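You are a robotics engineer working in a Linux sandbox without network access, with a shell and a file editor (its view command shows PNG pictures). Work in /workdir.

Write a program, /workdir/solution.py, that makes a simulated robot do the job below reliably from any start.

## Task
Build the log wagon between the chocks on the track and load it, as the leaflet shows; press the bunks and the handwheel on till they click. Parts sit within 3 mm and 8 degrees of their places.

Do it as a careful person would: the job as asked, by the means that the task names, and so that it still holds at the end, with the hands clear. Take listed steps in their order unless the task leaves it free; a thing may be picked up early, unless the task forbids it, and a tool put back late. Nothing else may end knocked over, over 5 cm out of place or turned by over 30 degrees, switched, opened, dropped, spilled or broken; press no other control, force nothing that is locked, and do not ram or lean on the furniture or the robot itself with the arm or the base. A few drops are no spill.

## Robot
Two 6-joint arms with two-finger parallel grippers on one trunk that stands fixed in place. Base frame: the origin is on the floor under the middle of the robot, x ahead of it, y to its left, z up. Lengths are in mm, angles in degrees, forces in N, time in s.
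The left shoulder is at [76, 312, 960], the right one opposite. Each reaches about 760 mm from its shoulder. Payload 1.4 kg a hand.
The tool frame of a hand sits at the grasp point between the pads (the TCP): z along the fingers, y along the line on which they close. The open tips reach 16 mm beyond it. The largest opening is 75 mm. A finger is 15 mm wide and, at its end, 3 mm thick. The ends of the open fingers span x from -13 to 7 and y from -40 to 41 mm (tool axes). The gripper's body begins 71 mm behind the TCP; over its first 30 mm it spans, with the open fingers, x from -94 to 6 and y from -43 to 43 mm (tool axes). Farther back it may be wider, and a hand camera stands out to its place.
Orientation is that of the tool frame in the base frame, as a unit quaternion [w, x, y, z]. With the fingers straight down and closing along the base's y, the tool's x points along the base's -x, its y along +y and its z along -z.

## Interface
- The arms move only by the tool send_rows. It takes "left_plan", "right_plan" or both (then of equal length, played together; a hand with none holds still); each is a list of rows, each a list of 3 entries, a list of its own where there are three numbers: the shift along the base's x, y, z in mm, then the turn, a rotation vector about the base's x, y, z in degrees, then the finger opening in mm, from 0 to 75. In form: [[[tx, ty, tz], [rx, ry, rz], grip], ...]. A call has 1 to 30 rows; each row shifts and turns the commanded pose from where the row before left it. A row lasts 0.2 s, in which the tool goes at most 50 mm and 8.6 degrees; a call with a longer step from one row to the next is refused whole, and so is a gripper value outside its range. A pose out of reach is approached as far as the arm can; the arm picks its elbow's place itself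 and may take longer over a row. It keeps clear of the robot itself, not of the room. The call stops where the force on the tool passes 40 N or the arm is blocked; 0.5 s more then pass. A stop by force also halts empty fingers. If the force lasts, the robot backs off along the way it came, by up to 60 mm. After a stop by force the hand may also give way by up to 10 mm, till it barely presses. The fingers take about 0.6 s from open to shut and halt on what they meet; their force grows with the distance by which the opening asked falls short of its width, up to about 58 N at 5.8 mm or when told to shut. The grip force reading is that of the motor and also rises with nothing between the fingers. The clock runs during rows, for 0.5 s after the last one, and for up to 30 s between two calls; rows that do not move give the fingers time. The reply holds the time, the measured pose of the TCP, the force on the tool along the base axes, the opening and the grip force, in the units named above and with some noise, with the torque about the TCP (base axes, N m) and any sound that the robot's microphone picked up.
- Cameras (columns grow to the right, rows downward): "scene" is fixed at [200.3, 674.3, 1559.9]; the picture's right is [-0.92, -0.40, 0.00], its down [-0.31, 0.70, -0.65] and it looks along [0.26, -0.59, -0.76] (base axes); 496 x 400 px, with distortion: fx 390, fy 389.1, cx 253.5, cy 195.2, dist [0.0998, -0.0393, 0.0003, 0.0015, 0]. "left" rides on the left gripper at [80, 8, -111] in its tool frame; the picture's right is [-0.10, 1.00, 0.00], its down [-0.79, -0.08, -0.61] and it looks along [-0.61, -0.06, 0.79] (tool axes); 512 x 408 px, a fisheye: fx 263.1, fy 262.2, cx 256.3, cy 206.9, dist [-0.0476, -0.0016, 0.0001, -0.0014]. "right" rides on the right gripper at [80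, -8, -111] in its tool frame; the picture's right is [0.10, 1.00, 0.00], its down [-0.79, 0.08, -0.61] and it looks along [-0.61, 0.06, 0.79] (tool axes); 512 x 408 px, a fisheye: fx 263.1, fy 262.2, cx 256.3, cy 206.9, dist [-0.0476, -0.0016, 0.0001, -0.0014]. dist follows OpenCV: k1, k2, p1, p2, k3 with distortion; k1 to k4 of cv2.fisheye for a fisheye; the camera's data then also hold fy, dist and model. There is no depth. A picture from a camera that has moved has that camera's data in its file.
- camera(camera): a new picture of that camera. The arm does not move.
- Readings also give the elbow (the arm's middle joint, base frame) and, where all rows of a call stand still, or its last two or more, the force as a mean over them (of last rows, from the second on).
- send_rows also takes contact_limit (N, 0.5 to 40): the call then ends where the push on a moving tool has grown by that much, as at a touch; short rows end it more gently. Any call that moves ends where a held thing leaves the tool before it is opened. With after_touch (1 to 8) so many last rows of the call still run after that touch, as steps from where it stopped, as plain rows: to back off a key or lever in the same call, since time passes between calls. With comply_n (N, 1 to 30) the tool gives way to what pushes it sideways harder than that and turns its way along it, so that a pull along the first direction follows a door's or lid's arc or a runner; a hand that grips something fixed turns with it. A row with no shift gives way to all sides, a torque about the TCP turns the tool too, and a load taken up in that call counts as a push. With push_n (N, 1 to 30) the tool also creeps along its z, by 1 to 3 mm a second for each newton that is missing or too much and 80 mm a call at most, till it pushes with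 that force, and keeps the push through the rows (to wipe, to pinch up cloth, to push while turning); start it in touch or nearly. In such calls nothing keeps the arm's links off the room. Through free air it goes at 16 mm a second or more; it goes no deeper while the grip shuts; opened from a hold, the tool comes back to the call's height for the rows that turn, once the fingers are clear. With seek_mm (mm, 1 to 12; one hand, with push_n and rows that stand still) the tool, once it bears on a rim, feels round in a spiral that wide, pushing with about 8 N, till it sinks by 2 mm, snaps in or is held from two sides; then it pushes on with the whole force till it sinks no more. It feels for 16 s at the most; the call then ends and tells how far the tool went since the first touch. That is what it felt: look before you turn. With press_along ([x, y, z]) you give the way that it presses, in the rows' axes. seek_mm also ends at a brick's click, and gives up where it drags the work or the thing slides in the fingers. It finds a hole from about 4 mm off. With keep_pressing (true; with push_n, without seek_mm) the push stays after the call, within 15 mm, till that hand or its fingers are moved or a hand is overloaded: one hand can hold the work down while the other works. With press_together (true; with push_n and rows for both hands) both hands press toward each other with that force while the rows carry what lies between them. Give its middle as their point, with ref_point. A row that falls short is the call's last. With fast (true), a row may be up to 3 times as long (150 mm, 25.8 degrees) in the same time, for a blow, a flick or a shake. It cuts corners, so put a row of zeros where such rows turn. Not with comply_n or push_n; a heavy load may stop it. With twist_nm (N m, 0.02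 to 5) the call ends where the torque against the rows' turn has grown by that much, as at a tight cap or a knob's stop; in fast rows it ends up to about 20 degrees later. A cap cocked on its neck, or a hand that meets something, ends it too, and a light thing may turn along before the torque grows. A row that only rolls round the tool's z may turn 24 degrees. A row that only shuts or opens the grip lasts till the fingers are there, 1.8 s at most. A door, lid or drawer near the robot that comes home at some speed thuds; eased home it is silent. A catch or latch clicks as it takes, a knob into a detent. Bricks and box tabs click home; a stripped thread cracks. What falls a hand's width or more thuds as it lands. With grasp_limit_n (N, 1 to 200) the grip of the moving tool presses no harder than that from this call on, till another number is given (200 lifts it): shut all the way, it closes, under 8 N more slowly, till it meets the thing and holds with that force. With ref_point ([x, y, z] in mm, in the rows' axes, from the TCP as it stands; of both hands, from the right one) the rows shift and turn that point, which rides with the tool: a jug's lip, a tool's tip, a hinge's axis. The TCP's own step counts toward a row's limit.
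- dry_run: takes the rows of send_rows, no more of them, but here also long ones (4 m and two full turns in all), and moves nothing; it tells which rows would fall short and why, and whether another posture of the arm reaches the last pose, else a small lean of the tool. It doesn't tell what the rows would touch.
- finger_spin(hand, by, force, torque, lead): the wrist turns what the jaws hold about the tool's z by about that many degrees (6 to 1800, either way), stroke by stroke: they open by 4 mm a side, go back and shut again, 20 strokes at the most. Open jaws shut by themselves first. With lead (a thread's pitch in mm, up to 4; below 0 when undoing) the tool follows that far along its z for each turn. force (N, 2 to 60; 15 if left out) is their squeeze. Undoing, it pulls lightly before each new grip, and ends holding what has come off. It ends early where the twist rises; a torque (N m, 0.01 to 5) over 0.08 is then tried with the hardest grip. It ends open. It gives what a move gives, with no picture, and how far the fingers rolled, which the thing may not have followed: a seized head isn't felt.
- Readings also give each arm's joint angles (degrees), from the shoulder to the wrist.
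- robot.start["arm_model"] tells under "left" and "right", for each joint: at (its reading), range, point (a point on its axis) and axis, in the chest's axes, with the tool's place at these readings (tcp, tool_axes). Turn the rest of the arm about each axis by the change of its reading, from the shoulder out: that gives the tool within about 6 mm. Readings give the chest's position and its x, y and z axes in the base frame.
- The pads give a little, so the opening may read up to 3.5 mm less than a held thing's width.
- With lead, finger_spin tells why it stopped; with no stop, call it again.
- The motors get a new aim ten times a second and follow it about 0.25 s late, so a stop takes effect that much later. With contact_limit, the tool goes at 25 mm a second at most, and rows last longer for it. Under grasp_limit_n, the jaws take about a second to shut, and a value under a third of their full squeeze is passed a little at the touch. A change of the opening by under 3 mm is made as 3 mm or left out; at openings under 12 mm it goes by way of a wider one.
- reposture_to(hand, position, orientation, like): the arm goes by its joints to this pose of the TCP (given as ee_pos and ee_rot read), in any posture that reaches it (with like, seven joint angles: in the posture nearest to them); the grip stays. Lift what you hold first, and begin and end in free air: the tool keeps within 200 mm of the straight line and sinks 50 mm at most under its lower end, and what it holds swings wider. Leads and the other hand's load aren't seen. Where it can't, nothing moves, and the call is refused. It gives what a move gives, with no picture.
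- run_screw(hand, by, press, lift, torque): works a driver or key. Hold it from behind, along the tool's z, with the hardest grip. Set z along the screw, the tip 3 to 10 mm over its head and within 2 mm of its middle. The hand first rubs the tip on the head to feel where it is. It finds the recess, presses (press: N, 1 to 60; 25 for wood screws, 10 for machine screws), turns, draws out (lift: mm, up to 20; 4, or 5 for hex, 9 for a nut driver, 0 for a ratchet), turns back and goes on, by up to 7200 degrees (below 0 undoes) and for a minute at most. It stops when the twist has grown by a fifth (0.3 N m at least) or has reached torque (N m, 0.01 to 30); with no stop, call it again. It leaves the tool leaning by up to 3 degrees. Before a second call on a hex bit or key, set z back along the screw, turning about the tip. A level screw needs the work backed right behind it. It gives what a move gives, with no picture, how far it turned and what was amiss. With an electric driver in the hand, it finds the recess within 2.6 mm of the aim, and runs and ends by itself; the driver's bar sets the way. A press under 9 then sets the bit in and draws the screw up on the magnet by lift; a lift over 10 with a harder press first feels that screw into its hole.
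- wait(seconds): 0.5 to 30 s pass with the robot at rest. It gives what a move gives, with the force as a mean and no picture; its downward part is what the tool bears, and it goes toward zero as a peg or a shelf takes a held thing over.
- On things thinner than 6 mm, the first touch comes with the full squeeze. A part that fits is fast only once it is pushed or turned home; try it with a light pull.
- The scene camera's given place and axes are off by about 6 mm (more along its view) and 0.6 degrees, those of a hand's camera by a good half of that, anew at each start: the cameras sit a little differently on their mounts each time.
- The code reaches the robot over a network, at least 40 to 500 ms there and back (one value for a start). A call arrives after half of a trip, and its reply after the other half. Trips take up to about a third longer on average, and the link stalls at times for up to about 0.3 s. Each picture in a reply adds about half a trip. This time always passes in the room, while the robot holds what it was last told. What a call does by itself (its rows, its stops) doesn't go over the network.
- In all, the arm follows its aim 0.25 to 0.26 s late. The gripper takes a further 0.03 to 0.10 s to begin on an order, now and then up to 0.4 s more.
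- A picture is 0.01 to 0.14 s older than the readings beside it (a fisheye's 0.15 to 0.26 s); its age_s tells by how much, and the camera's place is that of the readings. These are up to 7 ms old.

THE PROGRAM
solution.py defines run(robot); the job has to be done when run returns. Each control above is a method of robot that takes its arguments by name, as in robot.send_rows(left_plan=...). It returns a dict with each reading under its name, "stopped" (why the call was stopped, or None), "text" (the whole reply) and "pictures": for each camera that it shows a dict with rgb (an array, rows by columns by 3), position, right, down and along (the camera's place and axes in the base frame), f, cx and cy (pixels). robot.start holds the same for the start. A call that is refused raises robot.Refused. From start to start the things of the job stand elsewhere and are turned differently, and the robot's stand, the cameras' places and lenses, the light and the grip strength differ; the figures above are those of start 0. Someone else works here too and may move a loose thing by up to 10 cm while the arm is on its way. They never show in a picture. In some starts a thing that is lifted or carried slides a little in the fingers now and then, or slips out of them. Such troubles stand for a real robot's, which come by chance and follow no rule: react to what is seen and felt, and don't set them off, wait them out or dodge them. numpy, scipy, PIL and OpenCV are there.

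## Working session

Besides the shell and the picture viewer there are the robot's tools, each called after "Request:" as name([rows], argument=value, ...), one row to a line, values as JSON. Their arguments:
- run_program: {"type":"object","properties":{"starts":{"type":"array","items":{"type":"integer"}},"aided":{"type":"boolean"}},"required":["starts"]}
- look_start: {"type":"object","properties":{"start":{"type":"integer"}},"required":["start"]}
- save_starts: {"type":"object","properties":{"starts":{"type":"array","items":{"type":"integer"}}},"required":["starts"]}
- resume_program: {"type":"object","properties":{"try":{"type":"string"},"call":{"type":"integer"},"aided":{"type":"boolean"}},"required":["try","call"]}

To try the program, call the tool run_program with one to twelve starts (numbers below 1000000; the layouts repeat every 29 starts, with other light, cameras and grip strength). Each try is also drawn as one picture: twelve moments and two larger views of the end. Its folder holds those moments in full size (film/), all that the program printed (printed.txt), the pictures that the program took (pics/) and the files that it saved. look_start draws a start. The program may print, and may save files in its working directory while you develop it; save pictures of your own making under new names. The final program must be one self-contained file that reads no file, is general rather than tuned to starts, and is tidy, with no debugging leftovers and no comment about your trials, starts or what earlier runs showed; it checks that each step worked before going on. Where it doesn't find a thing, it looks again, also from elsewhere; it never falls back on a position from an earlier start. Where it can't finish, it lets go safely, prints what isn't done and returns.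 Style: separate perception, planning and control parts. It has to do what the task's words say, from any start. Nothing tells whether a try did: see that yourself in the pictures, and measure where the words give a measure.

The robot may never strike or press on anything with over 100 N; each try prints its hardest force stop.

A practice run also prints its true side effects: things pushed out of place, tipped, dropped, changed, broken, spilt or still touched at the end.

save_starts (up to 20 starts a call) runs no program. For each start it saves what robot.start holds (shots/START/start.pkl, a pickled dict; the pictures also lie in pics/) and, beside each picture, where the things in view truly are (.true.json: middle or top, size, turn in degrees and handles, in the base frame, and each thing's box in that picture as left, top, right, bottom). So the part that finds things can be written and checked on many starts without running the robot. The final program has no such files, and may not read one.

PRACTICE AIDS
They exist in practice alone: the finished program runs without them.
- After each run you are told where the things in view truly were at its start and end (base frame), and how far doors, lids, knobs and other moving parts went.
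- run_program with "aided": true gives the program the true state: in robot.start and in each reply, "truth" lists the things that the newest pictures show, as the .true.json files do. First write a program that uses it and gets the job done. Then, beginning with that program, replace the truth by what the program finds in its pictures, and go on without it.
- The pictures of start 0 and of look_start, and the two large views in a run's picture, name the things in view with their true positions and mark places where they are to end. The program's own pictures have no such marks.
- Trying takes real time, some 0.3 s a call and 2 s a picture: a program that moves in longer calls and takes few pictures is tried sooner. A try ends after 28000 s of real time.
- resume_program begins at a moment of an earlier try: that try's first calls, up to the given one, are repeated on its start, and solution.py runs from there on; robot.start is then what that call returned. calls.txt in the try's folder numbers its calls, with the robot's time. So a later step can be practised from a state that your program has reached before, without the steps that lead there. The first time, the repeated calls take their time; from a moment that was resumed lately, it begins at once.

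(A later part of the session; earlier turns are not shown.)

```bash
cd /workdir; mkdir -p dev; cat > dev/ex_base.py <<'EOF'
import pickle, time, os
import numpy as np
from scipy.spatial.transform import Rotation as Rot
np.set_printoptions(precision=2, suppress=True, linewidth=200)
def q2R(q): return Rot.from_quat([q[1],q[2],q[3],q[0]]).as_matrix()
def R2q(R):
    q=Rot.from_matrix(R).as_quat(); return [float(q[3]),float(q[0]),float(q[1]),float(q[2])]
DOWN=np.diag([-1.,1.,-1.])
def rz(a): return Rot.from_euler('z',a,degrees=True).as_matrix()
def ry(a): return Rot.from_euler('y',a,degrees=True).as_matrix()
def rx(a): return Rot.from_euler('x',a,degrees=True).as_matrix()
class X:
    def __init__(s,robot):
        s.r=robot; s.last=robot.start; s.log=[('start',robot.start)]; s.grip={h:robot.start[h+'_opening'] for h in('left','right')}
    def call(s,name,tag='',**k):
        r=getattr(s.r,name)(**k)
        s.log.append((tag or name,r))
        if 'left_ee_pos' in r: s.last=r
        return r
    def pose(s,h): return np.array(s.last[h+'_ee_pos']),q2R(s.last[h+'_ee_rot'])
    def go(s,h,p,R,g=None,step=40,hold=1,**k):
        if g is not None: s.grip[h]=g
        p0,R0=s.pose(h)
        d=np.array(p,float)-p0; w=Rot.from_matrix(R@R0.T).as_rotvec(degrees=True)
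        n=int(max(1,np.ceil(np.linalg.norm(d)/step),np.ceil(np.linalg.norm(w)/8)))
        rows=[[list(d/n),list(w/n),min(75,s.grip[h])]]*n+[[[0,0,0],[0,0,0],min(75,s.grip[h])]]*hold
        for i in range(0,len(rows),30):
            r=s.call('send_rows',**{h+'_plan':rows[i:i+30]},**k)
        p1,R1=s.pose(h)
        print(h,'go',np.array(p),'err',p1-p,Rot.from_matrix(R1@R.T).as_rotvec(degrees=True),r['stopped'],r[h+'_wrist_force'],r[h+'_joint angles'],list(r['pictures']))
        return r
    def pic(s,h,tag=''):
        return s.call('camera',tag or 'pic',camera=h)
    def save(s,name='log.pkl'):
        pickle.dump(s.log,open(name,'wb'))
EOF
cat > dev/ex1.py <<'EOF'
def run(robot):
    x=X(robot)
    print(os.getcwd(), [a for a in dir(robot) if not a.startswith('_')])
    try:
        h='left'
        r=x.go(h,[400,150,1000],DOWN); print(r['text'])
        r=x.pic(h); print(r['text']); print(r.keys())
        x.pic('scene')
        x.go(h,[520,100,1010],ry(-30)@DOWN); x.pic(h)
        x.go(h,[620,100,1020],ry(-45)@DOWN); x.pic(h)
        x.go(h,[620,180,1020],ry(-45)@DOWN); x.pic(h)
        x.go(h,[620,20,1020],ry(-45)@DOWN); x.pic(h)
        x.go(h,[500,100,900],DOWN); x.pic(h)
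        x.go(h,[500,100,830],DOWN); x.pic(h)
        x.go(h,[500,100,900],DOWN)
        x.go(h,[500,380,900],DOWN); x.pic(h)
        x.go(h,[560,400,850],DOWN); x.pic(h)
        x.go(h,[460,400,850],DOWN); x.pic(h)
        x.go(h,[500,400,900],rz(-80)@DOWN); x.pic(h)
        x.go(h,[500,400,850],rz(-80)@DOWN); x.pic(h)
        h='right'
        x.go(h,[450,-200,900],DOWN); x.pic(h)
        x.go(h,[450,-230,810],DOWN); x.pic(h)
        x.go(h,[420,-130,820],DOWN); x.pic(h)
    finally:
        x.save()
EOF
cat dev/ex_base.py dev/ex1.py > solution.py
python3 -c "
import pickle,numpy as np,cv2
d=pickle.load(open('shots/0/start.pkl','rb'));p=d['pictures']['scene']
for uv,z in [((207,197),758),((129,226),742),((207,125),742),((68,209),742)]:
    K=np.array([[p['f'],0,p['cx']],[0,p['fy'],p['cy']],[0,0,1]])
    n=cv2.undistortPoints(np.array([[uv]],float),K,p['dist'])[0,0]
    r=n[0]*p['right']+n[1]*p['down']+p['along'];print(p['position']+r*(z-p['position'][2])/r[2])
"
```

```text
[586.93885061 104.8423673  758.        ]
[730.65080852 259.42081766 742.        ]
[ 738.98787457 -177.35574094  742.        ]
[907.84108955 275.97149682 742.        ]
```

Request:
run_program(starts=[0])

```text
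start 0: the program ran to its end; ended at 30 s after 32 calls; force stops 0; side effects: none; picture: runs/004_start0/film.png
truly, at the start (base frame, mm): wheelset middle [405.0, -97.0, 764.0], turned -116.0 degrees; wheelset middle [468.0, -175.0, 768.0], turned -89.0 degrees; wagon frame middle [511.0, 404.0, 785.0], turned 5.0 degrees; knuckle coupler middle [551.0, 319.0, 756.0], turned -85.0 degrees; knuckle coupler middle [700.0, 369.0, 748.0], turned 62.0 degrees; stake middle [398.0, 305.0, 783.0], turned -85.0 degrees; stake middle [434.0, 308.0, 783.0], turned -85.0 degrees; stake middle [471.0, 311.0, 783.0], turned -85.0 degrees; stake middle [508.0, 315.0, 783.0], turned -85.0 degrees; log middle [664.0, -186.0, 765.0], turned -89.0 degrees; log middle [608.0, -187.0, 765.0], turned -89.0 degrees; log middle [552.0, -187.0, 765.0], turned -89.0 degrees; log bunk middle [469.0, -229.0, 757.0], turned -89.0 degrees; log bunk middle [433.0, -271.0, 757.0], turned -93.0 degrees; brake handwheel middle [751.0, 352.0, 748.0], turned -46.0 degrees; wagon frame board middle [515.0, 364.0, 752.0], turned -85.0 degrees
truly, at the end (base frame, mm): wheelset middle [405.0, -97.0, 764.0], turned -116.0 degrees; wheelset middle [468.0, -175.0, 768.0], turned -89.0 degrees; wagon frame middle [511.0, 404.0, 785.0], turned 5.0 degrees; knuckle coupler middle [551.0, 319.0, 756.0], turned -85.0 degrees; knuckle coupler middle [700.0, 369.0, 748.0], turned 62.0 degrees; stake middle [398.0, 305.0, 783.0], turned -85.0 degrees; stake middle [434.0, 308.0, 783.0], turned -85.0 degrees; stake middle [471.0, 311.0, 783.0], turned -85.0 degrees; stake middle [508.0, 315.0, 783.0], turned -85.0 degrees; log middle [664.0, -186.0, 765.0], turned -89.0 degrees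; log middle [608.0, -187.0, 765.0], turned -89.0 degrees; log middle [552.0, -187.0, 765.0], turned -89.0 degrees; log bunk middle [469.0, -229.0, 757.0], turned -89.0 degrees; log bunk middle [433.0, -271.0, 757.0], turned -93.0 degrees; brake handwheel middle [751.0, 352.0, 748.0], turned -46.0 degrees; wagon frame board middle [515.0, 364.0, 752.0], turned -85.0 degrees
os: [270.3, -448.7, 960.2]
right_ee_rot: [-0.006, 0.005, 1.0, -0.003]
right_wrist_force: [-0.3, 0.2, 0.5]
right_torque: [-0.01, 0.04, -0.01]
right_opening: 74.9
right_finger_force: 0.0
right_joint angles: [-30.0, 5.6, 0.0, 103.4, 71.5, 90.6, -29.5]
right_elbow: [98.9, -322.9, 1223.0]
left joints allow a turn about the tool's z of: [140.0, -100.0]
chest position: [0.1, -0.1, 960.0]
chest axes: [[1.0, -0.0001, 0.0], [0.0001, 1.0, 0.0], [0.0, 0.0, 1.0]]
taken
dict_keys(['stopped', 'text', 'taken', 'pictures'])
left go [ 520  100 1010] err [-6.3  2.   2.1] [0.27 1.4  0.31] None [-6.4, 3.2, -3.4] [25.7, 39.2, 0.0, 45.8, 69.0, 102.3, 23.1] []
left go [ 620  100 1020] err [ 4.7 -3.3 -2.1] [-1.24 -0.8   0.6 ] None [-4.1, 0.9, -0.4] [22.9, 56.5, 0.0, 20.7, 59.2, 105.8, 17.7] []
left go [ 620  180 1020] err [-1.4  3.7 -0.8] [0.84 0.44 0.97] None [5.8, -1.7, 2.1] [14.2, 40.9, 0.0, 48.5, 47.1, 101.2, 10.3] []
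left go [ 620   20 1020] err [ 2.8 72.2  8.6] [-0.47 -2.03 -1.56] None [-1.9, 1.5, 0.3] [23.4, 56.4, 0.0, 18.9, 59.8, 105.6, 15.6] []
left go [500 100 900] err [111.8  -2.3 115.2] [  0.35 -43.43  -0.94] None [-2.1, 1.4, -1.2] [23.4, 55.2, 0.0, 22.4, 61.5, 105.9, 16.6] []
left go [500 100 830] err [11.4 -5.  -3.4] [-0.92 -2.75 -0.11] None [-2.6, 1.7, 1.1] [22.6, 75.3, 0.0, 18.9, 82.9, 90.2, 22.4] []
left go [500 100 900] err [ 10.6  -4.4 -74.4] [-0.8  -2.52 -0.11] None [2.8, -0.8, -1.1] [22.5, 75.2, 0.0, 19.4, 82.8, 90.2, 22.4] []
left go [500 380 900] err [-14.2   4.4   6.3] [0.69 2.75 1.15] None [-4.0, -1.4, -0.2] [-9.9, 56.2, 0.0, 39.0, 87.5, 91.1, -8.7] []
left go [560 400 850] err [-64.7 -13.8  47.3] [0.8  2.06 1.15] None [-6.1, -0.9, -2.0] [-9.9, 59.0, 0.0, 35.8, 87.3, 91.1, -8.8] []
left go [460 400 850] err [-4.7  0.2 -1.9] [0.34 1.49 0.  ] None [5.2, 1.0, -0.5] [-12.6, 46.2, 0.0, 70.3, 64.9, 90.6, -12.6] []
left go [500 400 900] err [3.7 0.4 1.6] [-0.44  0.37  0.3 ] None [0.7, 1.4, -2.0] [-7.4, 44.4, 0.0, 60.9, 75.1, 89.6, -87.1] []
left go [500 400 850] err [-0.9 -1.1  2.1] [-0.5   0.12 -0.59] None [-1.7, -0.6, 0.4] [-7.2, 44.3, 0.0, 72.3, 63.5, 89.6, -87.8] []
right go [ 450 -200  900] err [2.9 3.1 1.7] [ 0.34 -0.46  0.46] None [-5.9, -1.9, -0.5] [13.2, 41.4, 0.0, 65.9, 72.1, 89.7, 12.7] []
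right go [ 450 -230  810] err [-3.6 -2.5  2.8] [ 0.11  0.46 -0.92] None [-0.9, 0.5, 0.7] [8.8, 44.3, 0.0, 81.9, 54.2, 89.9, 9.7] []
right go [ 420 -130  820] err [ 1.  -0.4 -4.9] [ 0.23 -0.11  1.15] None [-3.4, -1.9, 0.4] [22.7, 44.3, 0.0, 81.2, 54.3, 89.8, 21.7] []
```

```bash
cd /workdir; ls -R runs/004_start0 | head -80; head -60 runs/004_start0/printed.txt; cat runs/004_start0/calls.txt | head -50
```

```text
runs/004_start0:
calls.txt
film
film.png
log.pkl
pics
printed.txt
solution.py

runs/004_start0/film:
00_0s.png
01_3s.png
02_3s.png
03_8s.png
04_8s.png
05_13s.png
06_13s.png
07_19s.png
08_19s.png
09_27s.png
10_27s.png
11_30s.png

runs/004_start0/pics:
000_left.json
000_left.png
000_right.json
000_right.png
000_scene.json
000_scene.png
002_left.json
002_left.png
003_scene.json
003_scene.png
005_left.json
005_left.png
007_left.json
007_left.png
010_left.json
010_left.png
012_left.json
012_left.png
014_left.json
014_left.png
016_left.json
016_left.png
020_left.json
020_left.png
022_left.json
022_left.png
025_left.json
025_left.png
027_left.json
027_left.png
029_left.json
029_left.png
032_right.json
032_right.png
034_right.json
034_right.png
036_right.json
036_right.png
/workdir/runs/004_start0 ['Refused', 'start']
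left go [ 400  150 1000] err [-2.4  8.8 -2.4] [-0.8  -1.03 -0.92] None [-4.4, 1.3, -1.6] [20.2, 30.8, 0.0, 61.1, 86.9, 89.5, 19.3] []
time_s: 2.6
left_ee_pos: [397.6, 158.8, 997.6]
left_ee_rot: [0.009, 0.008, 1.0, -0.007]
left_wrist_force: [-4.4, 1.3, -1.6]
left_torque: [-0.08, -0.02, -0.02]
left_opening: 74.9
left_finger_force: 0.1
left_joint angles: [20.2, 30.8, 0.0, 61.1, 86.9, 89.5, 19.3]
left_elbow: [206.0, 246.1, 1187.0]
left hand out of reach, approached as far as the arm can: row 10 (row 10: joint 4 at its end (1 is at the shoulder); short by 11.0 mm and 0.0 degrees)
right_ee_pos: [270.3, -448.7, 960.2]
right_ee_rot: [-0.006, 0.005, 1.0, -0.003]
right_wrist_force: [-0.3, 0.2, 0.5]
right_torque: [-0.01, 0.04, -0.01]
right_opening: 74.9
right_finger_force: 0.0
right_joint angles: [-30.0, 5.6, 0.0, 103.4, 71.5, 90.6, -29.5]
right_elbow: [98.9, -322.9, 1223.0]
left joints allow a turn about the tool's z of: [140.0, -100.0]
chest position: [0.1, -0.1, 960.0]
chest axes: [[1.0, -0.0001, 0.0], [0.0001, 1.0, 0.0], [0.0, 0.0, 1.0]]
taken
dict_keys(['stopped', 'text', 'taken', 'pictures'])
left go [ 520  100 1010] err [-6.3  2.   2.1] [0.27 1.4  0.31] None [-6.4, 3.2, -3.4] [25.7, 39.2, 0.0, 45.8, 69.0, 102.3, 23.1] []
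left go [ 620  100 1020] err [ 4.7 -3.3 -2.1] [-1.24 -0.8   0.6 ] None [-4.1, 0.9, -0.4] [22.9, 56.5, 0.0, 20.7, 59.2, 105.8, 17.7] []
left go [ 620  180 1020] err [-1.4  3.7 -0.8] [0.84 0.44 0.97] None [5.8, -1.7, 2.1] [14.2, 40.9, 0.0, 48.5, 47.1, 101.2, 10.3] []
left go [ 620   20 1020] err [ 2.8 72.2  8.6] [-0.47 -2.03 -1.56] None [-1.9, 1.5, 0.3] [23.4, 56.4, 0.0, 18.9, 59.8, 105.6, 15.6] []
left go [500 100 900] err [111.8  -2.3 115.2] [  0.35 -43.43  -0.94] None [-2.1, 1.4, -1.2] [23.4, 55.2, 0.0, 22.4, 61.5, 105.9, 16.6] []
left go [500 100 830] err [11.4 -5.  -3.4] [-0.92 -2.75 -0.11] None [-2.6, 1.7, 1.1] [22.6, 75.3, 0.0, 18.9, 82.9, 90.2, 22.4] []
left go [500 100 900] err [ 10.6  -4.4 -74.4] [-0.8  -2.52 -0.11] None [2.8, -0.8, -1.1] [22.5, 75.2, 0.0, 19.4, 82.8, 90.2, 22.4] []
left go [500 380 900] err [-14.2   4.4   6.3] [0.69 2.75 1.15] None [-4.0, -1.4, -0.2] [-9.9, 56.2, 0.0, 39.0, 87.5, 91.1, -8.7] []
left go [560 400 850] err [-64.7 -13.8  47.3] [0.8  2.06 1.15] None [-6.1, -0.9, -2.0] [-9.9, 59.0, 0.0, 35.8, 87.3, 91.1, -8.8] []
left go [460 400 850] err [-4.7  0.2 -1.9] [0.34 1.49 0.  ] None [5.2, 1.0, -0.5] [-12.6, 46.2, 0.0, 70.3, 64.9, 90.6, -12.6] []
left go [500 400 900] err [3.7 0.4 1.6] [-0.44  0.37  0.3 ] None [0.7, 1.4, -2.0] [-7.4, 44.4, 0.0, 60.9, 75.1, 89.6, -87.1] []
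left go [500 400 850] err [-0.9 -1.1  2.1] [-0.5   0.12 -0.59] None [-1.7, -0.6, 0.4] [-7.2, 44.3, 0.0, 72.3, 63.5, 89.6, -87.8] []
right go [ 450 -200  900] err [2.9 3.1 1.7] [ 0.34 -0.46  0.46] None [-5.9, -1.9, -0.5] [13.2, 41.4, 0.0, 65.9, 72.1, 89.7, 12.7] []
right go [ 450 -230  810] err [-3.6 -2.5  2.8] [ 0.11  0.46 -0.92] None [-0.9, 0.5, 0.7] [8.8, 44.3, 0.0, 81.9, 54.2, 89.9, 9.7] []
right go [ 420 -130  820] err [ 1.  -0.4 -4.9] [ 0.23 -0.11  1.15] None [-3.4, -1.9, 0.4] [22.7, 44.3, 0.0, 81.2, 54.3, 89.8, 21.7] []
1 2.6 s send_rows
2 2.8 s camera
3 3.0 s camera
4 4.7 s send_rows
5 4.9 s camera
6 6.4 s send_rows
7 6.6 s camera
8 8.1 s send_rows
9 8.2 s camera
10 9.6 s send_rows
11 9.7 s camera
12 10.7 s send_rows
13 10.8 s camera
14 13.1 s send_rows
15 13.2 s camera
16 14.2 s send_rows
17 16.7 s send_rows
18 16.9 s camera
19 17.8 s send_rows
20 17.9 s camera
21 19.3 s send_rows
22 19.4 s camera
23 22.6 s send_rows
24 22.7 s camera
25 24.1 s send_rows
26 24.2 s camera
27 26.7 s send_rows
28 26.9 s camera
29 28.4 s send_rows
30 28.6 s camera
31 30.1 s send_rows
32 30.3 s camera
```

```bash
cd /workdir; python3 -c "
import pickle
L=pickle.load(open('runs/004_start0/log.pkl','rb'))
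for i,(t,r) in enumerate(L):
    ex=[l for l in r['text'].split('\n') if not any(l.startswith(k) for k in('left_','right_','chest','time'))]
    if t!='pic': print(i,ex)
print(L[1][1].keys())
"
cat > dev/mont.py <<'EOF'
import sys,cv2,numpy as np
out=sys.argv[1]; cols=int(sys.argv[2]); sc=float(sys.argv[3]); fs=sys.argv[4:]
ims=[]
for f in fs:
    im=cv2.imread(f); im=cv2.resize(im,(int(512*sc),int(408*sc)),interpolation=cv2.INTER_CUBIC if sc>1 else cv2.INTER_AREA)
    cv2.putText(im,f.split('/')[-1][:-4],(5,16),0,0.5,(0,255,255),1); ims.append(im)
while len(ims)%cols: ims.append(np.zeros_like(ims[0]))
cv2.imwrite(out,np.vstack([np.hstack(ims[i:i+cols]) for i in range(0,len(ims),cols)]))
EOF
cd runs/004_start0/pics; python3 /workdir/dev/mont.py /workdir/v/a.png 4 1 0{02,05,07,10,12,14,16,20,22,25,27,29}_left.png 03*_right.png
```

```text
0 []
1 ['left hand out of reach, approached as far as the arm can: row 10 (row 10: joint 4 at its end (1 is at the shoulder); short by 11.0 mm and 0.0 degrees)', "left joints allow a turn about the tool's z of: [140.0, -100.0]"]
4 ["left joints allow a turn about the tool's z of: [140.0, -90.0]"]
6 ["left joints allow a turn about the tool's z of: [10.0, -100.0]"]
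8 ["left joints allow a turn about the tool's z of: [130.0, -110.0]"]
10 ["left hand out of reach, approached as far as the arm can: row 3 (row 3: the arm can't take that pose from this posture; short by 11.0 mm and 0.0 degrees)", "left joints allow a turn about the tool's z of: [0.0, -10.0]"]
12 ["left hand out of reach, approached as far as the arm can: row 1 (row 1: the arm can't take that pose from this posture; short by 17.0 mm and 5.0 degrees)", "left joints allow a turn about the tool's z of: [10.0, -100.0]"]
14 ["left joints allow a turn about the tool's z of: [0.0, -90.0]"]
16 ['left hand out of reach, approached as far as the arm can: row 1 (row 1: joint 4 at its end (1 is at the shoulder); short by 32.0 mm and 1.0 degrees)', "left joints allow a turn about the tool's z of: [10.0, -90.0]"]
17 ["left joints allow a turn about the tool's z of: [110.0, -130.0]"]
19 ['left hand out of reach, approached as far as the arm can: row 1 (row 1: joint 4 at its end (1 is at the shoulder); short by 19.0 mm and 0.0 degrees)', "left joints allow a turn about the tool's z of: [110.0, -130.0]"]
21 ["left joints allow a turn about the tool's z of: [100.0, -130.0]"]
23 ["left joints allow a turn about the tool's z of: [20.0, -70.0]"]
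25 ["left joints allow a turn about the tool's z of: [20.0, -210.0]"]
27 ["right joints allow a turn about the tool's z of: [100.0, -130.0]"]
29 ["right joints allow a turn about the tool's z of: [110.0, -130.0]"]
31 ["right joints allow a turn about the tool's z of: [90.0, -140.0]"]
dict_keys(['stopped', 'text', 'time_s', 'left_ee_pos', 'left_ee_rot', 'left_wrist_force', 'left_torque', 'left_opening', 'left_finger_force', 'left_joint angles', 'left_elbow', 'left hand out of reach, approached as far as the arm can', 'right_ee_pos', 'right_ee_rot', 'right_wrist_force', 'right_torque', 'right_opening', 'right_finger_force', 'right_joint angles', 'right_elbow', "left joints allow a turn about the tool's z of", 'chest position', 'chest axes', 'pictures'])
```

View /workdir/v/a.png

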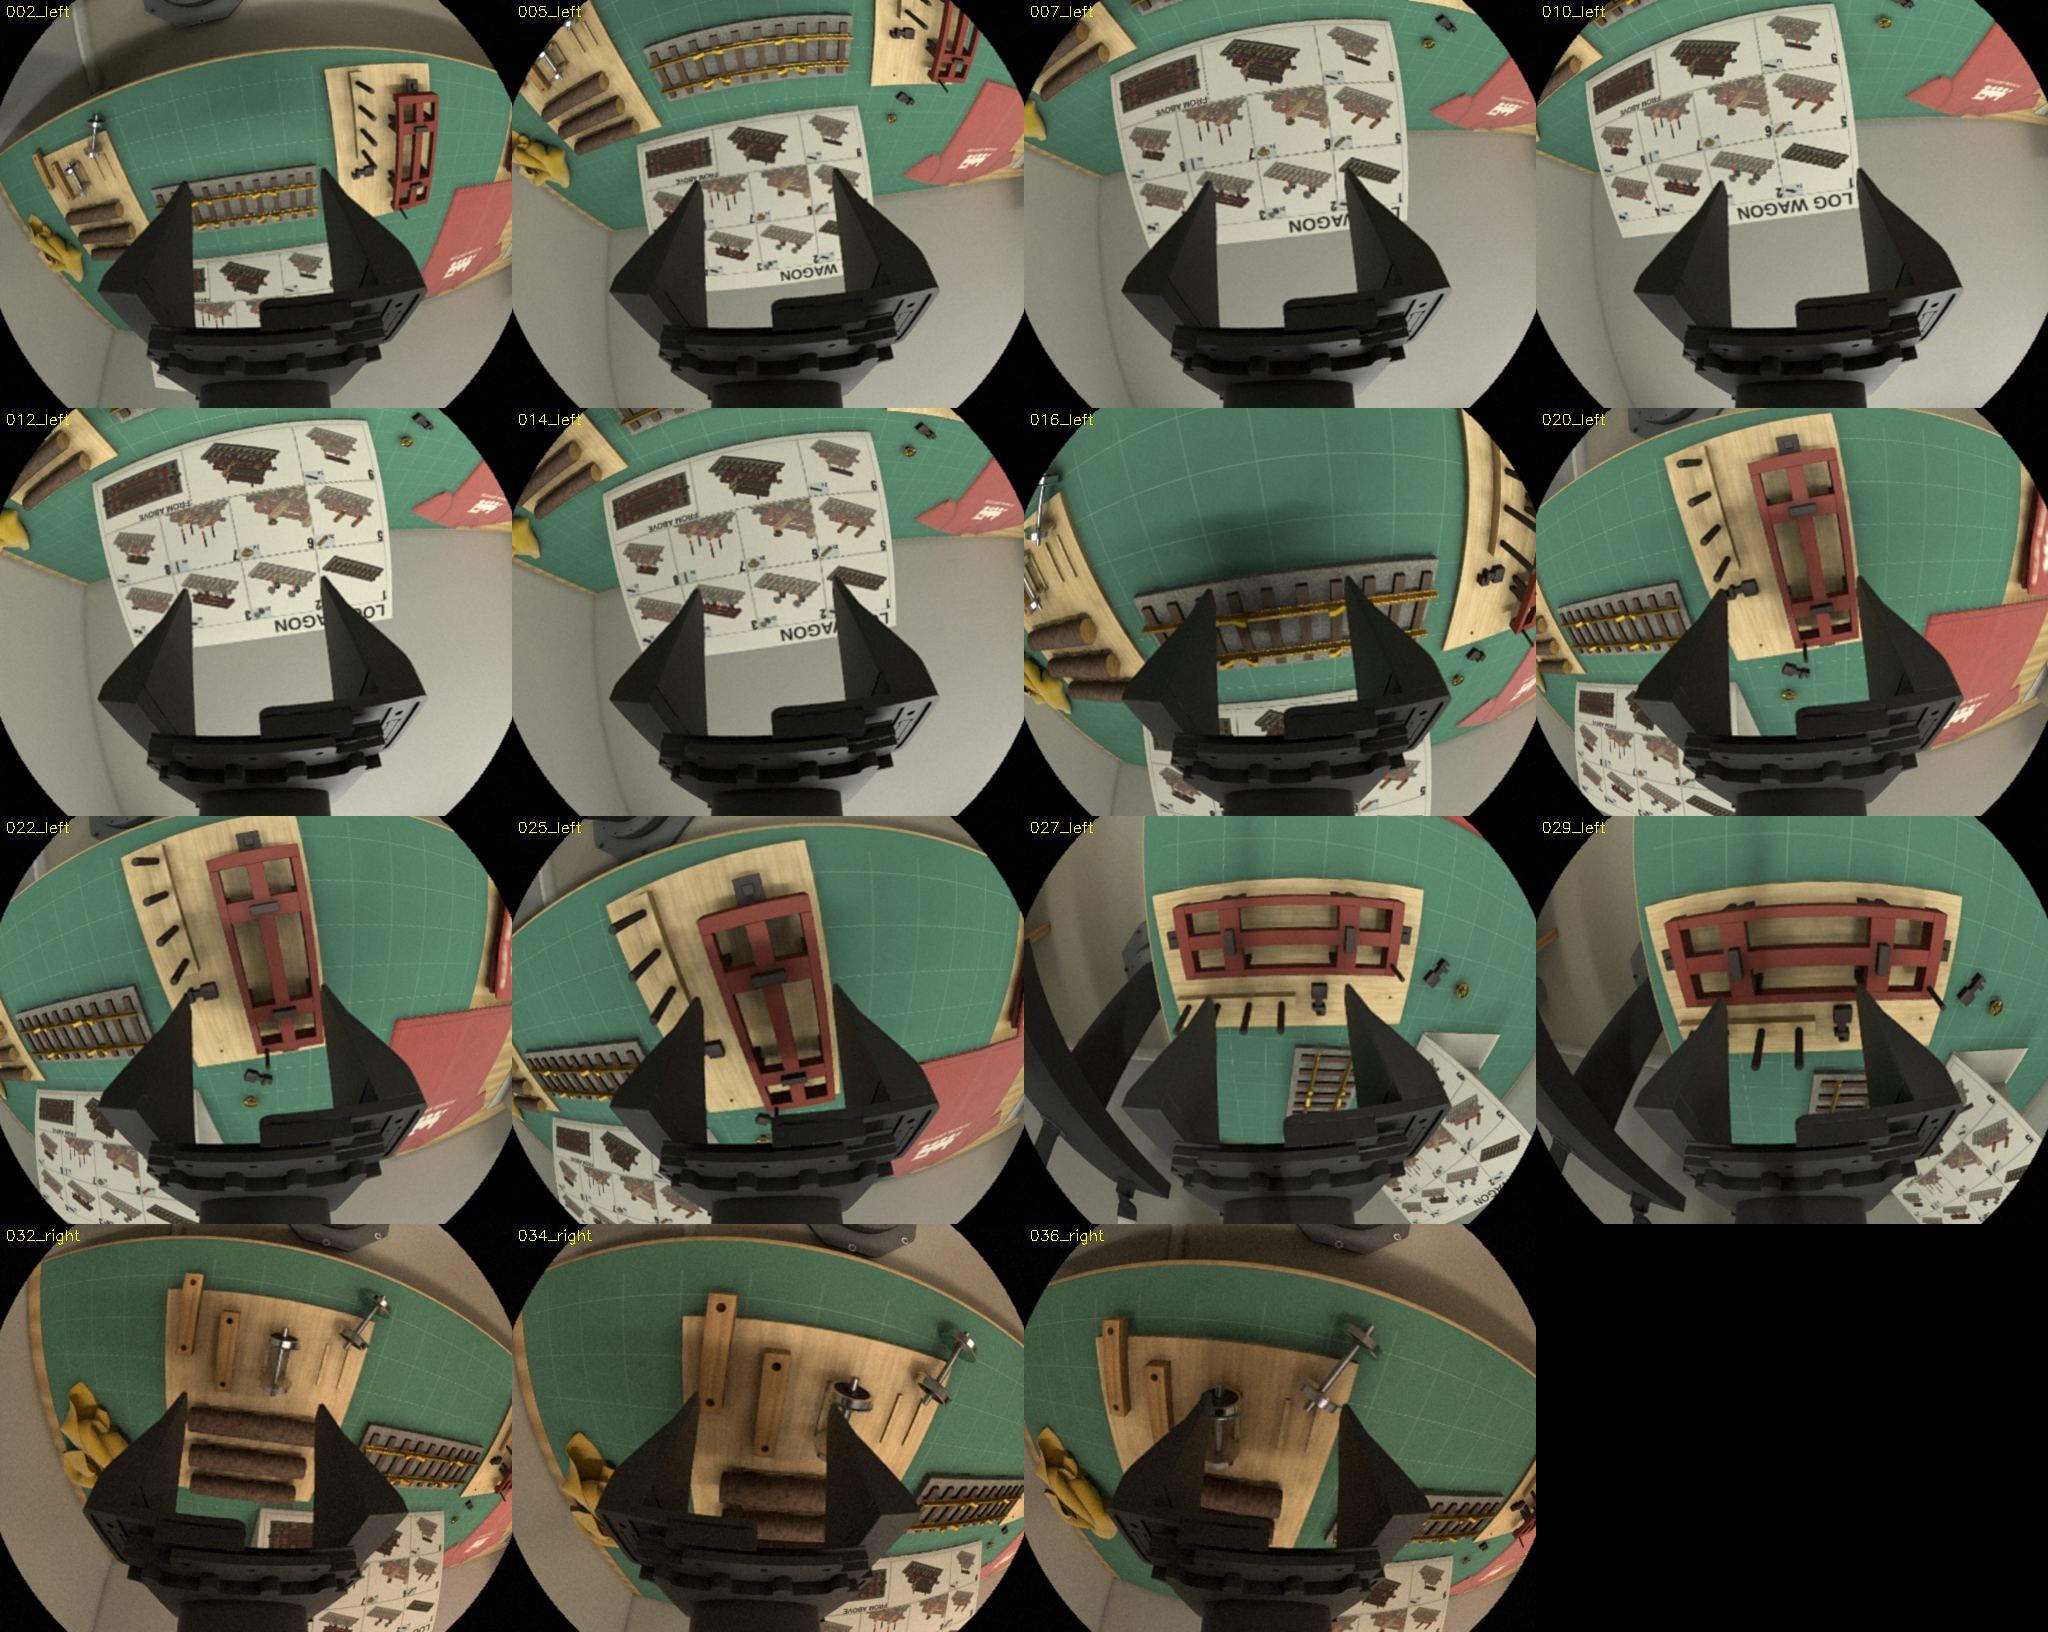

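```bash
cd /workdir; cat > dev/kin0.py <<'EOF'
class Kin:
    IDX=[0,1,3,4,5,6]
    def __init__(s,start,h):
        m=start['arm_model'][h]; A=np.array(start['chest axes']).T; c=np.array(start['chest position'])
        s.at=np.array(m['at'])[s.IDX]; s.rng=np.array(m['range'])[s.IDX]
        s.pt=np.array(m['point'])[s.IDX]@A.T+c; s.ax=np.array(m['axis'])[s.IDX]@A.T
        s.ax/=np.linalg.norm(s.ax,axis=1)[:,None]
        s.p=A@np.array(m['tcp'])+c; s.R=Rot.from_matrix(A@np.array(m['tool_axes']).T).as_matrix()
    def fk(s,q,jac=False):
        R=np.eye(3); t=np.zeros(3); P=[];Z=[]
        Rs=Rot.from_rotvec(s.ax*np.radians(q-s.at)[:,None]).as_matrix()
        for i in range(6):
            P.append(R@s.pt[i]+t); Z.append(R@s.ax[i])
            t=t+R@(s.pt[i]-Rs[i]@s.pt[i]); R=R@Rs[i]
        p=R@s.p+t
        if jac:
            P=np.array(P);Z=np.array(Z)
            return p,R@s.R,np.vstack([np.cross(Z,p-P).T,Z.T]),P
        return p,R@s.R
    def ik(s,p,R,q0,margin=2):
        q=np.array(q0,float)
        for i in range(60):
            p1,R1,J,_=s.fk(q,True)
            e=np.r_[p-p1,200*Rot.from_matrix(R@R1.T).as_rotvec()]; J[3:]*=200
            if np.linalg.norm(e)<0.2: break
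            d=np.degrees(np.linalg.solve(J.T@J+50*np.eye(6),J.T@e))
            d*=min(1,20/np.abs(d).max())
            q=np.clip(q+d,s.rng[:,0]+margin,s.rng[:,1]-margin)
        return q,np.linalg.norm(e)
EOF
cat > /tmp/t.py <<'EOF'
exec(open('dev/ex_base.py').read()); exec(open('dev/kin0.py').read())
L=pickle.load(open('runs/004_start0/log.pkl','rb'))
K={h:Kin(L[0][1],h) for h in('left','right')}
for t,r in L:
    if 'left_ee_pos' in r:
        h='left'; q=np.array(r[h+'_joint angles'])[Kin.IDX]; p,R=K[h].fk(q)
        print(p-r[h+'_ee_pos'],Rot.from_matrix(R@q2R(r[h+'_ee_rot']).T).as_rotvec(degrees=True))
k=K['left']
print(k.fk(np.array([0,0,0,0,90,0.]),True)[3],k.fk(np.array([0,0,0,0,90,0.])))
q0=np.array([0,50,60,70,90,0.])
for z in(750,800,850,900):
  for tilt in(0,10,20,30,45):
    for yaw in (0,90,180):
      xs=[]
      for x in range(200,950,10):
        R=ry(-tilt)@rz(yaw)@DOWN
        q0[5]=np.clip(yaw,-100,100)
        q,e=k.ik(np.array([x,300,z]),R,q0)
        if e<1 and q[2]>20: xs.append(x)
      print(z,tilt,yaw,(min(xs),max(xs)) if xs else None,end=' | ')
    print()
EOF
python3 /tmp/t.py
```

```text
[ 0.   -0.03  0.39] [-0.01 -0.03  0.04]
[0.03 0.02 0.07] [-0.07  0.07  0.04]
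[0.13 0.34 0.11] [-0.04  0.02  0.03]
[ 0.09  0.11 -0.28] [-0.01 -0.03  0.06]
[0.17 0.45 0.11] [ 0.05 -0.06  0.01]
[ 0.44  0.58 -0.2 ] [0.08 0.05 0.11]
[ 0.09  0.15 -0.22] [-0.01  0.06  0.17]
[ 0.11 -0.33  0.27] [-0.01 -0.01 -0.05]
[0.25 0.28 0.13] [-0.01  0.04  0.05]
[0.12 0.05 0.35] [-0.04  0.09  0.06]
[-0.38 -0.1  -0.35] [-0.06  0.19 -0.04]
[ 0.2  -0.07 -0.01] [-0.06  0.01  0.02]
[-0.02  0.48 -0.28] [-0.01 -0.02  0.03]
[ 0.22 -0.14  0.25] [ 0.09 -0.07  0.02]
[ 0.11 -0.16  0.15] [ 0.    0.06 -0.  ]
[ 0.01 -0.06  0.25] [ 0.    0.06 -0.  ]
[-0.18 -0.08 -0.5 ] [-0.01  0.16 -0.  ]
[[  59.98  299.92  919.1 ]
 [  80.04  299.91  960.  ]
 [  79.96  299.92 1223.99]
 [  19.94  299.89 1468.99]
 [ -19.6   299.82 1542.97]
 [  19.87  299.89 1578.29]] (array([  63.86,  299.92, 1709.3 ]), array([[ 1., -0.,  0.],
       [ 0.,  1.,  0.],
       [-0., -0.,  1.]]))
750 0 0 (200, 550) | 750 0 90 (200, 590) | 750 0 180 None | 
750 10 0 (200, 590) | 750 10 90 (210, 630) | 750 10 180 None | 
750 20 0 (210, 630) | 750 20 90 (250, 670) | 750 20 180 None | 
750 30 0 (260, 670) | 750 30 90 (290, 710) | 750 30 180 None | 
750 45 0 (320, 730) | 750 45 90 (330, 760) | 750 45 180 None | 
800 0 0 (200, 540) | 800 0 90 (200, 580) | 800 0 180 None | 
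800 10 0 (200, 580) | 800 10 90 (200, 620) | 800 10 180 None | 
800 20 0 (200, 630) | 800 20 90 (220, 670) | 800 20 180 None | 
800 30 0 (230, 670) | 800 30 90 (280, 710) | 800 30 180 None | 
800 45 0 (310, 730) | 800 45 90 (340, 760) | 800 45 180 None | 
850 0 0 (200, 530) | 850 0 90 (200, 570) | 850 0 180 None | 
850 10 0 (200, 570) | 850 10 90 (200, 610) | 850 10 180 None | 
850 20 0 (200, 610) | 850 20 90 (200, 660) | 850 20 180 None | 
850 30 0 (200, 660) | 850 30 90 (200, 700) | 850 30 180 None | 
850 45 0 (240, 720) | 850 45 90 (320, 760) | 850 45 180 None | 
900 0 0 (200, 510) | 900 0 90 (200, 550) | 900 0 180 None | 
900 10 0 (200, 560) | 900 10 90 (200, 600) | 900 10 180 None | 
900 20 0 (200, 600) | 900 20 90 (200, 640) | 900 20 180 None | 
900 30 0 (200, 640) | 900 30 90 (200, 690) | 900 30 180 None | 
900 45 0 (200, 710) | 900 45 90 (200, 750) | 900 45 180 None | 
```

View /workdir/runs/004_start0/film.png

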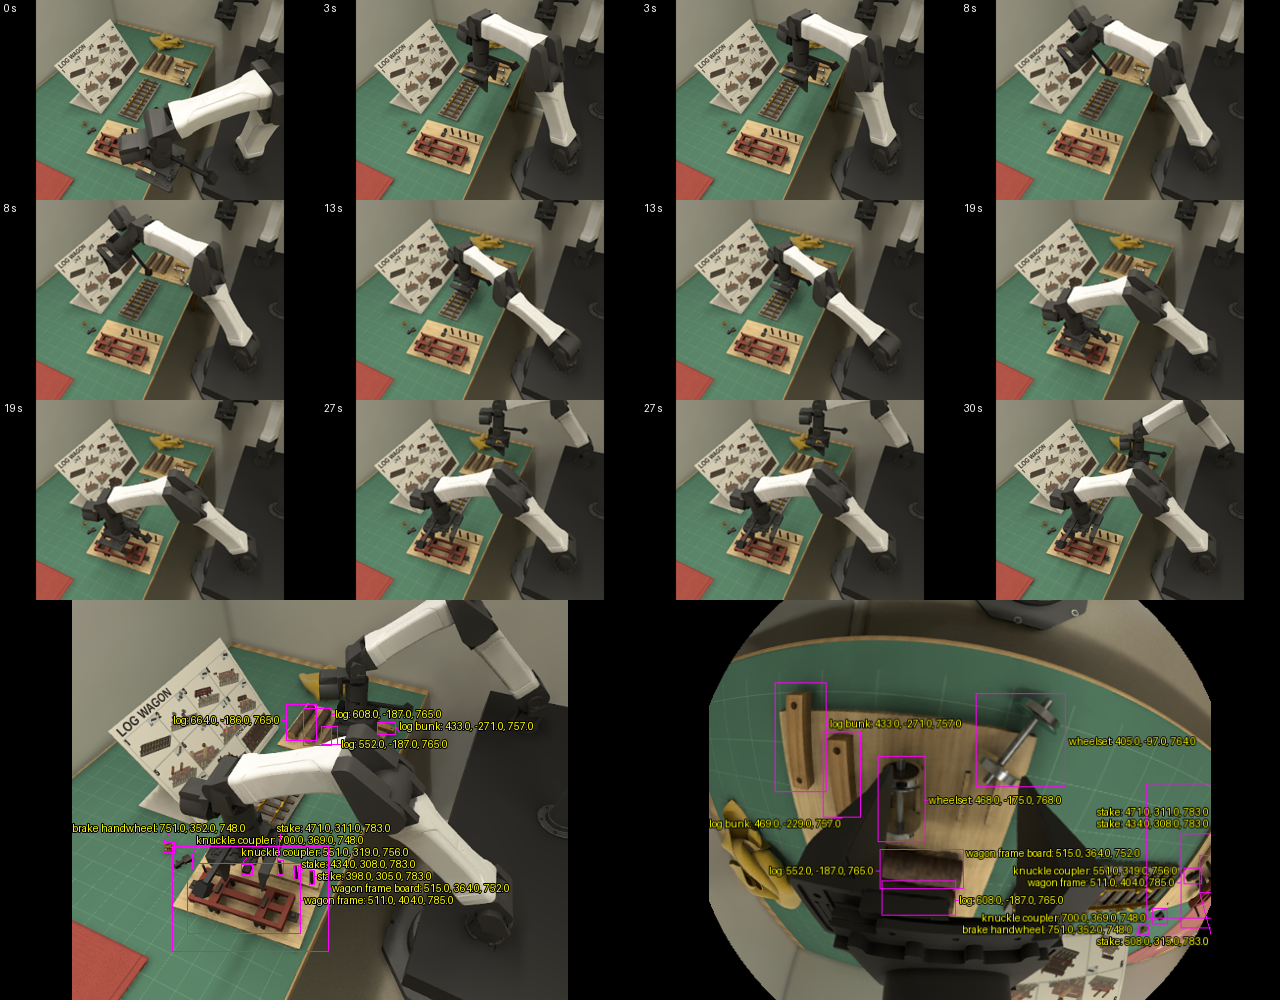

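```bash
cd /workdir; cat > dev/cam0.py <<'EOF'
import cv2
def proj(p,X,pose=None):
    pos,R=pose if pose is not None else (p['position'],np.array([p['right'],p['down'],p['along']]).T)
    c=(np.asarray(X,float)-pos)@R; d=p['dist']
    if p['model']=='fisheye':
        r=np.hypot(c[...,0],c[...,1])+1e-9; t=np.arctan2(r,c[...,2]); t2=t*t
        s=t*(1+t2*(d[0]+t2*(d[1]+t2*(d[2]+t2*d[3]))))/r
        x,y=c[...,0]*s,c[...,1]*s
    else:
        a,b=c[...,0]/c[...,2],c[...,1]/c[...,2]; r2=a*a+b*b; k=1+r2*(d[0]+r2*(d[1]+r2*d[4]))
        x=a*k+2*d[2]*a*b+d[3]*(r2+2*a*a); y=b*k+d[2]*(r2+2*b*b)+2*d[3]*a*b
    return np.stack([p['f']*x+p['cx'],p['fy']*y+p['cy']],-1)
def rays(p,uv):
    uv=np.asarray(uv,float).reshape(-1,1,2)
    K=np.array([[p['f'],0,p['cx']],[0,p['fy'],p['cy']],[0,0,1]])
    n=(cv2.fisheye.undistortPoints(uv,K,np.array(p['dist'])) if p['model']=='fisheye' else cv2.undistortPoints(uv,K,np.array(p['dist'])))[:,0]
    r=np.c_[n,np.ones(len(n))]; return r/np.linalg.norm(r,axis=1)[:,None]
def campose(p): return p['position'],np.array([p['right'],p['down'],p['along']]).T
EOF
cat > /tmp/t.py <<'EOF'
exec(open('dev/ex_base.py').read()); exec(open('dev/cam0.py').read())
d=pickle.load(open('shots/0/start.pkl','rb'));p=d['pictures']['scene']
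uv=np.array([(129,226),(206,126),(151,38),(37,131)],float)
n=rays(p,uv); n=n[:,:2]/n[:,2:]
for W,H in[(420,297),(400,280),(380,260)]:
    ok,rv,tv=cv2.solvePnP(np.array([[0,0,0],[W,0,0],[W,H,0],[0,H,0.]]),n,np.eye(3),None)
    R=cv2.Rodrigues(rv)[0];pos,C=campose(p)
    print((np.array([[0,0,0],[W,0,0],[W,H,0],[0,H,0.]])@R.T+tv.T)@C.T+pos)
EOF
python3 /tmp/t.py; python3 dev/mont.py v/a.png 4 1 shots/{13,14,15,16,17,18,19,20,21,22,23,24,25,26,27,28}/pics/000_scene.png
```

```text
[[ 723.61  266.58  755.15]
 [ 725.43 -153.42  757.98]
 [ 869.04 -151.05 1017.94]
 [ 867.22  268.95 1015.11]]
[[ 693.37  290.24  801.32]
 [ 697.8  -109.75  801.13]
 [ 834.32 -108.36 1045.58]
 [ 829.89  291.63 1045.77]]
[[ 657.44  318.41  855.86]
 [ 667.35  -61.43  849.6 ]
 [ 796.33  -61.8  1075.35]
 [ 786.42  318.04 1081.61]]
```

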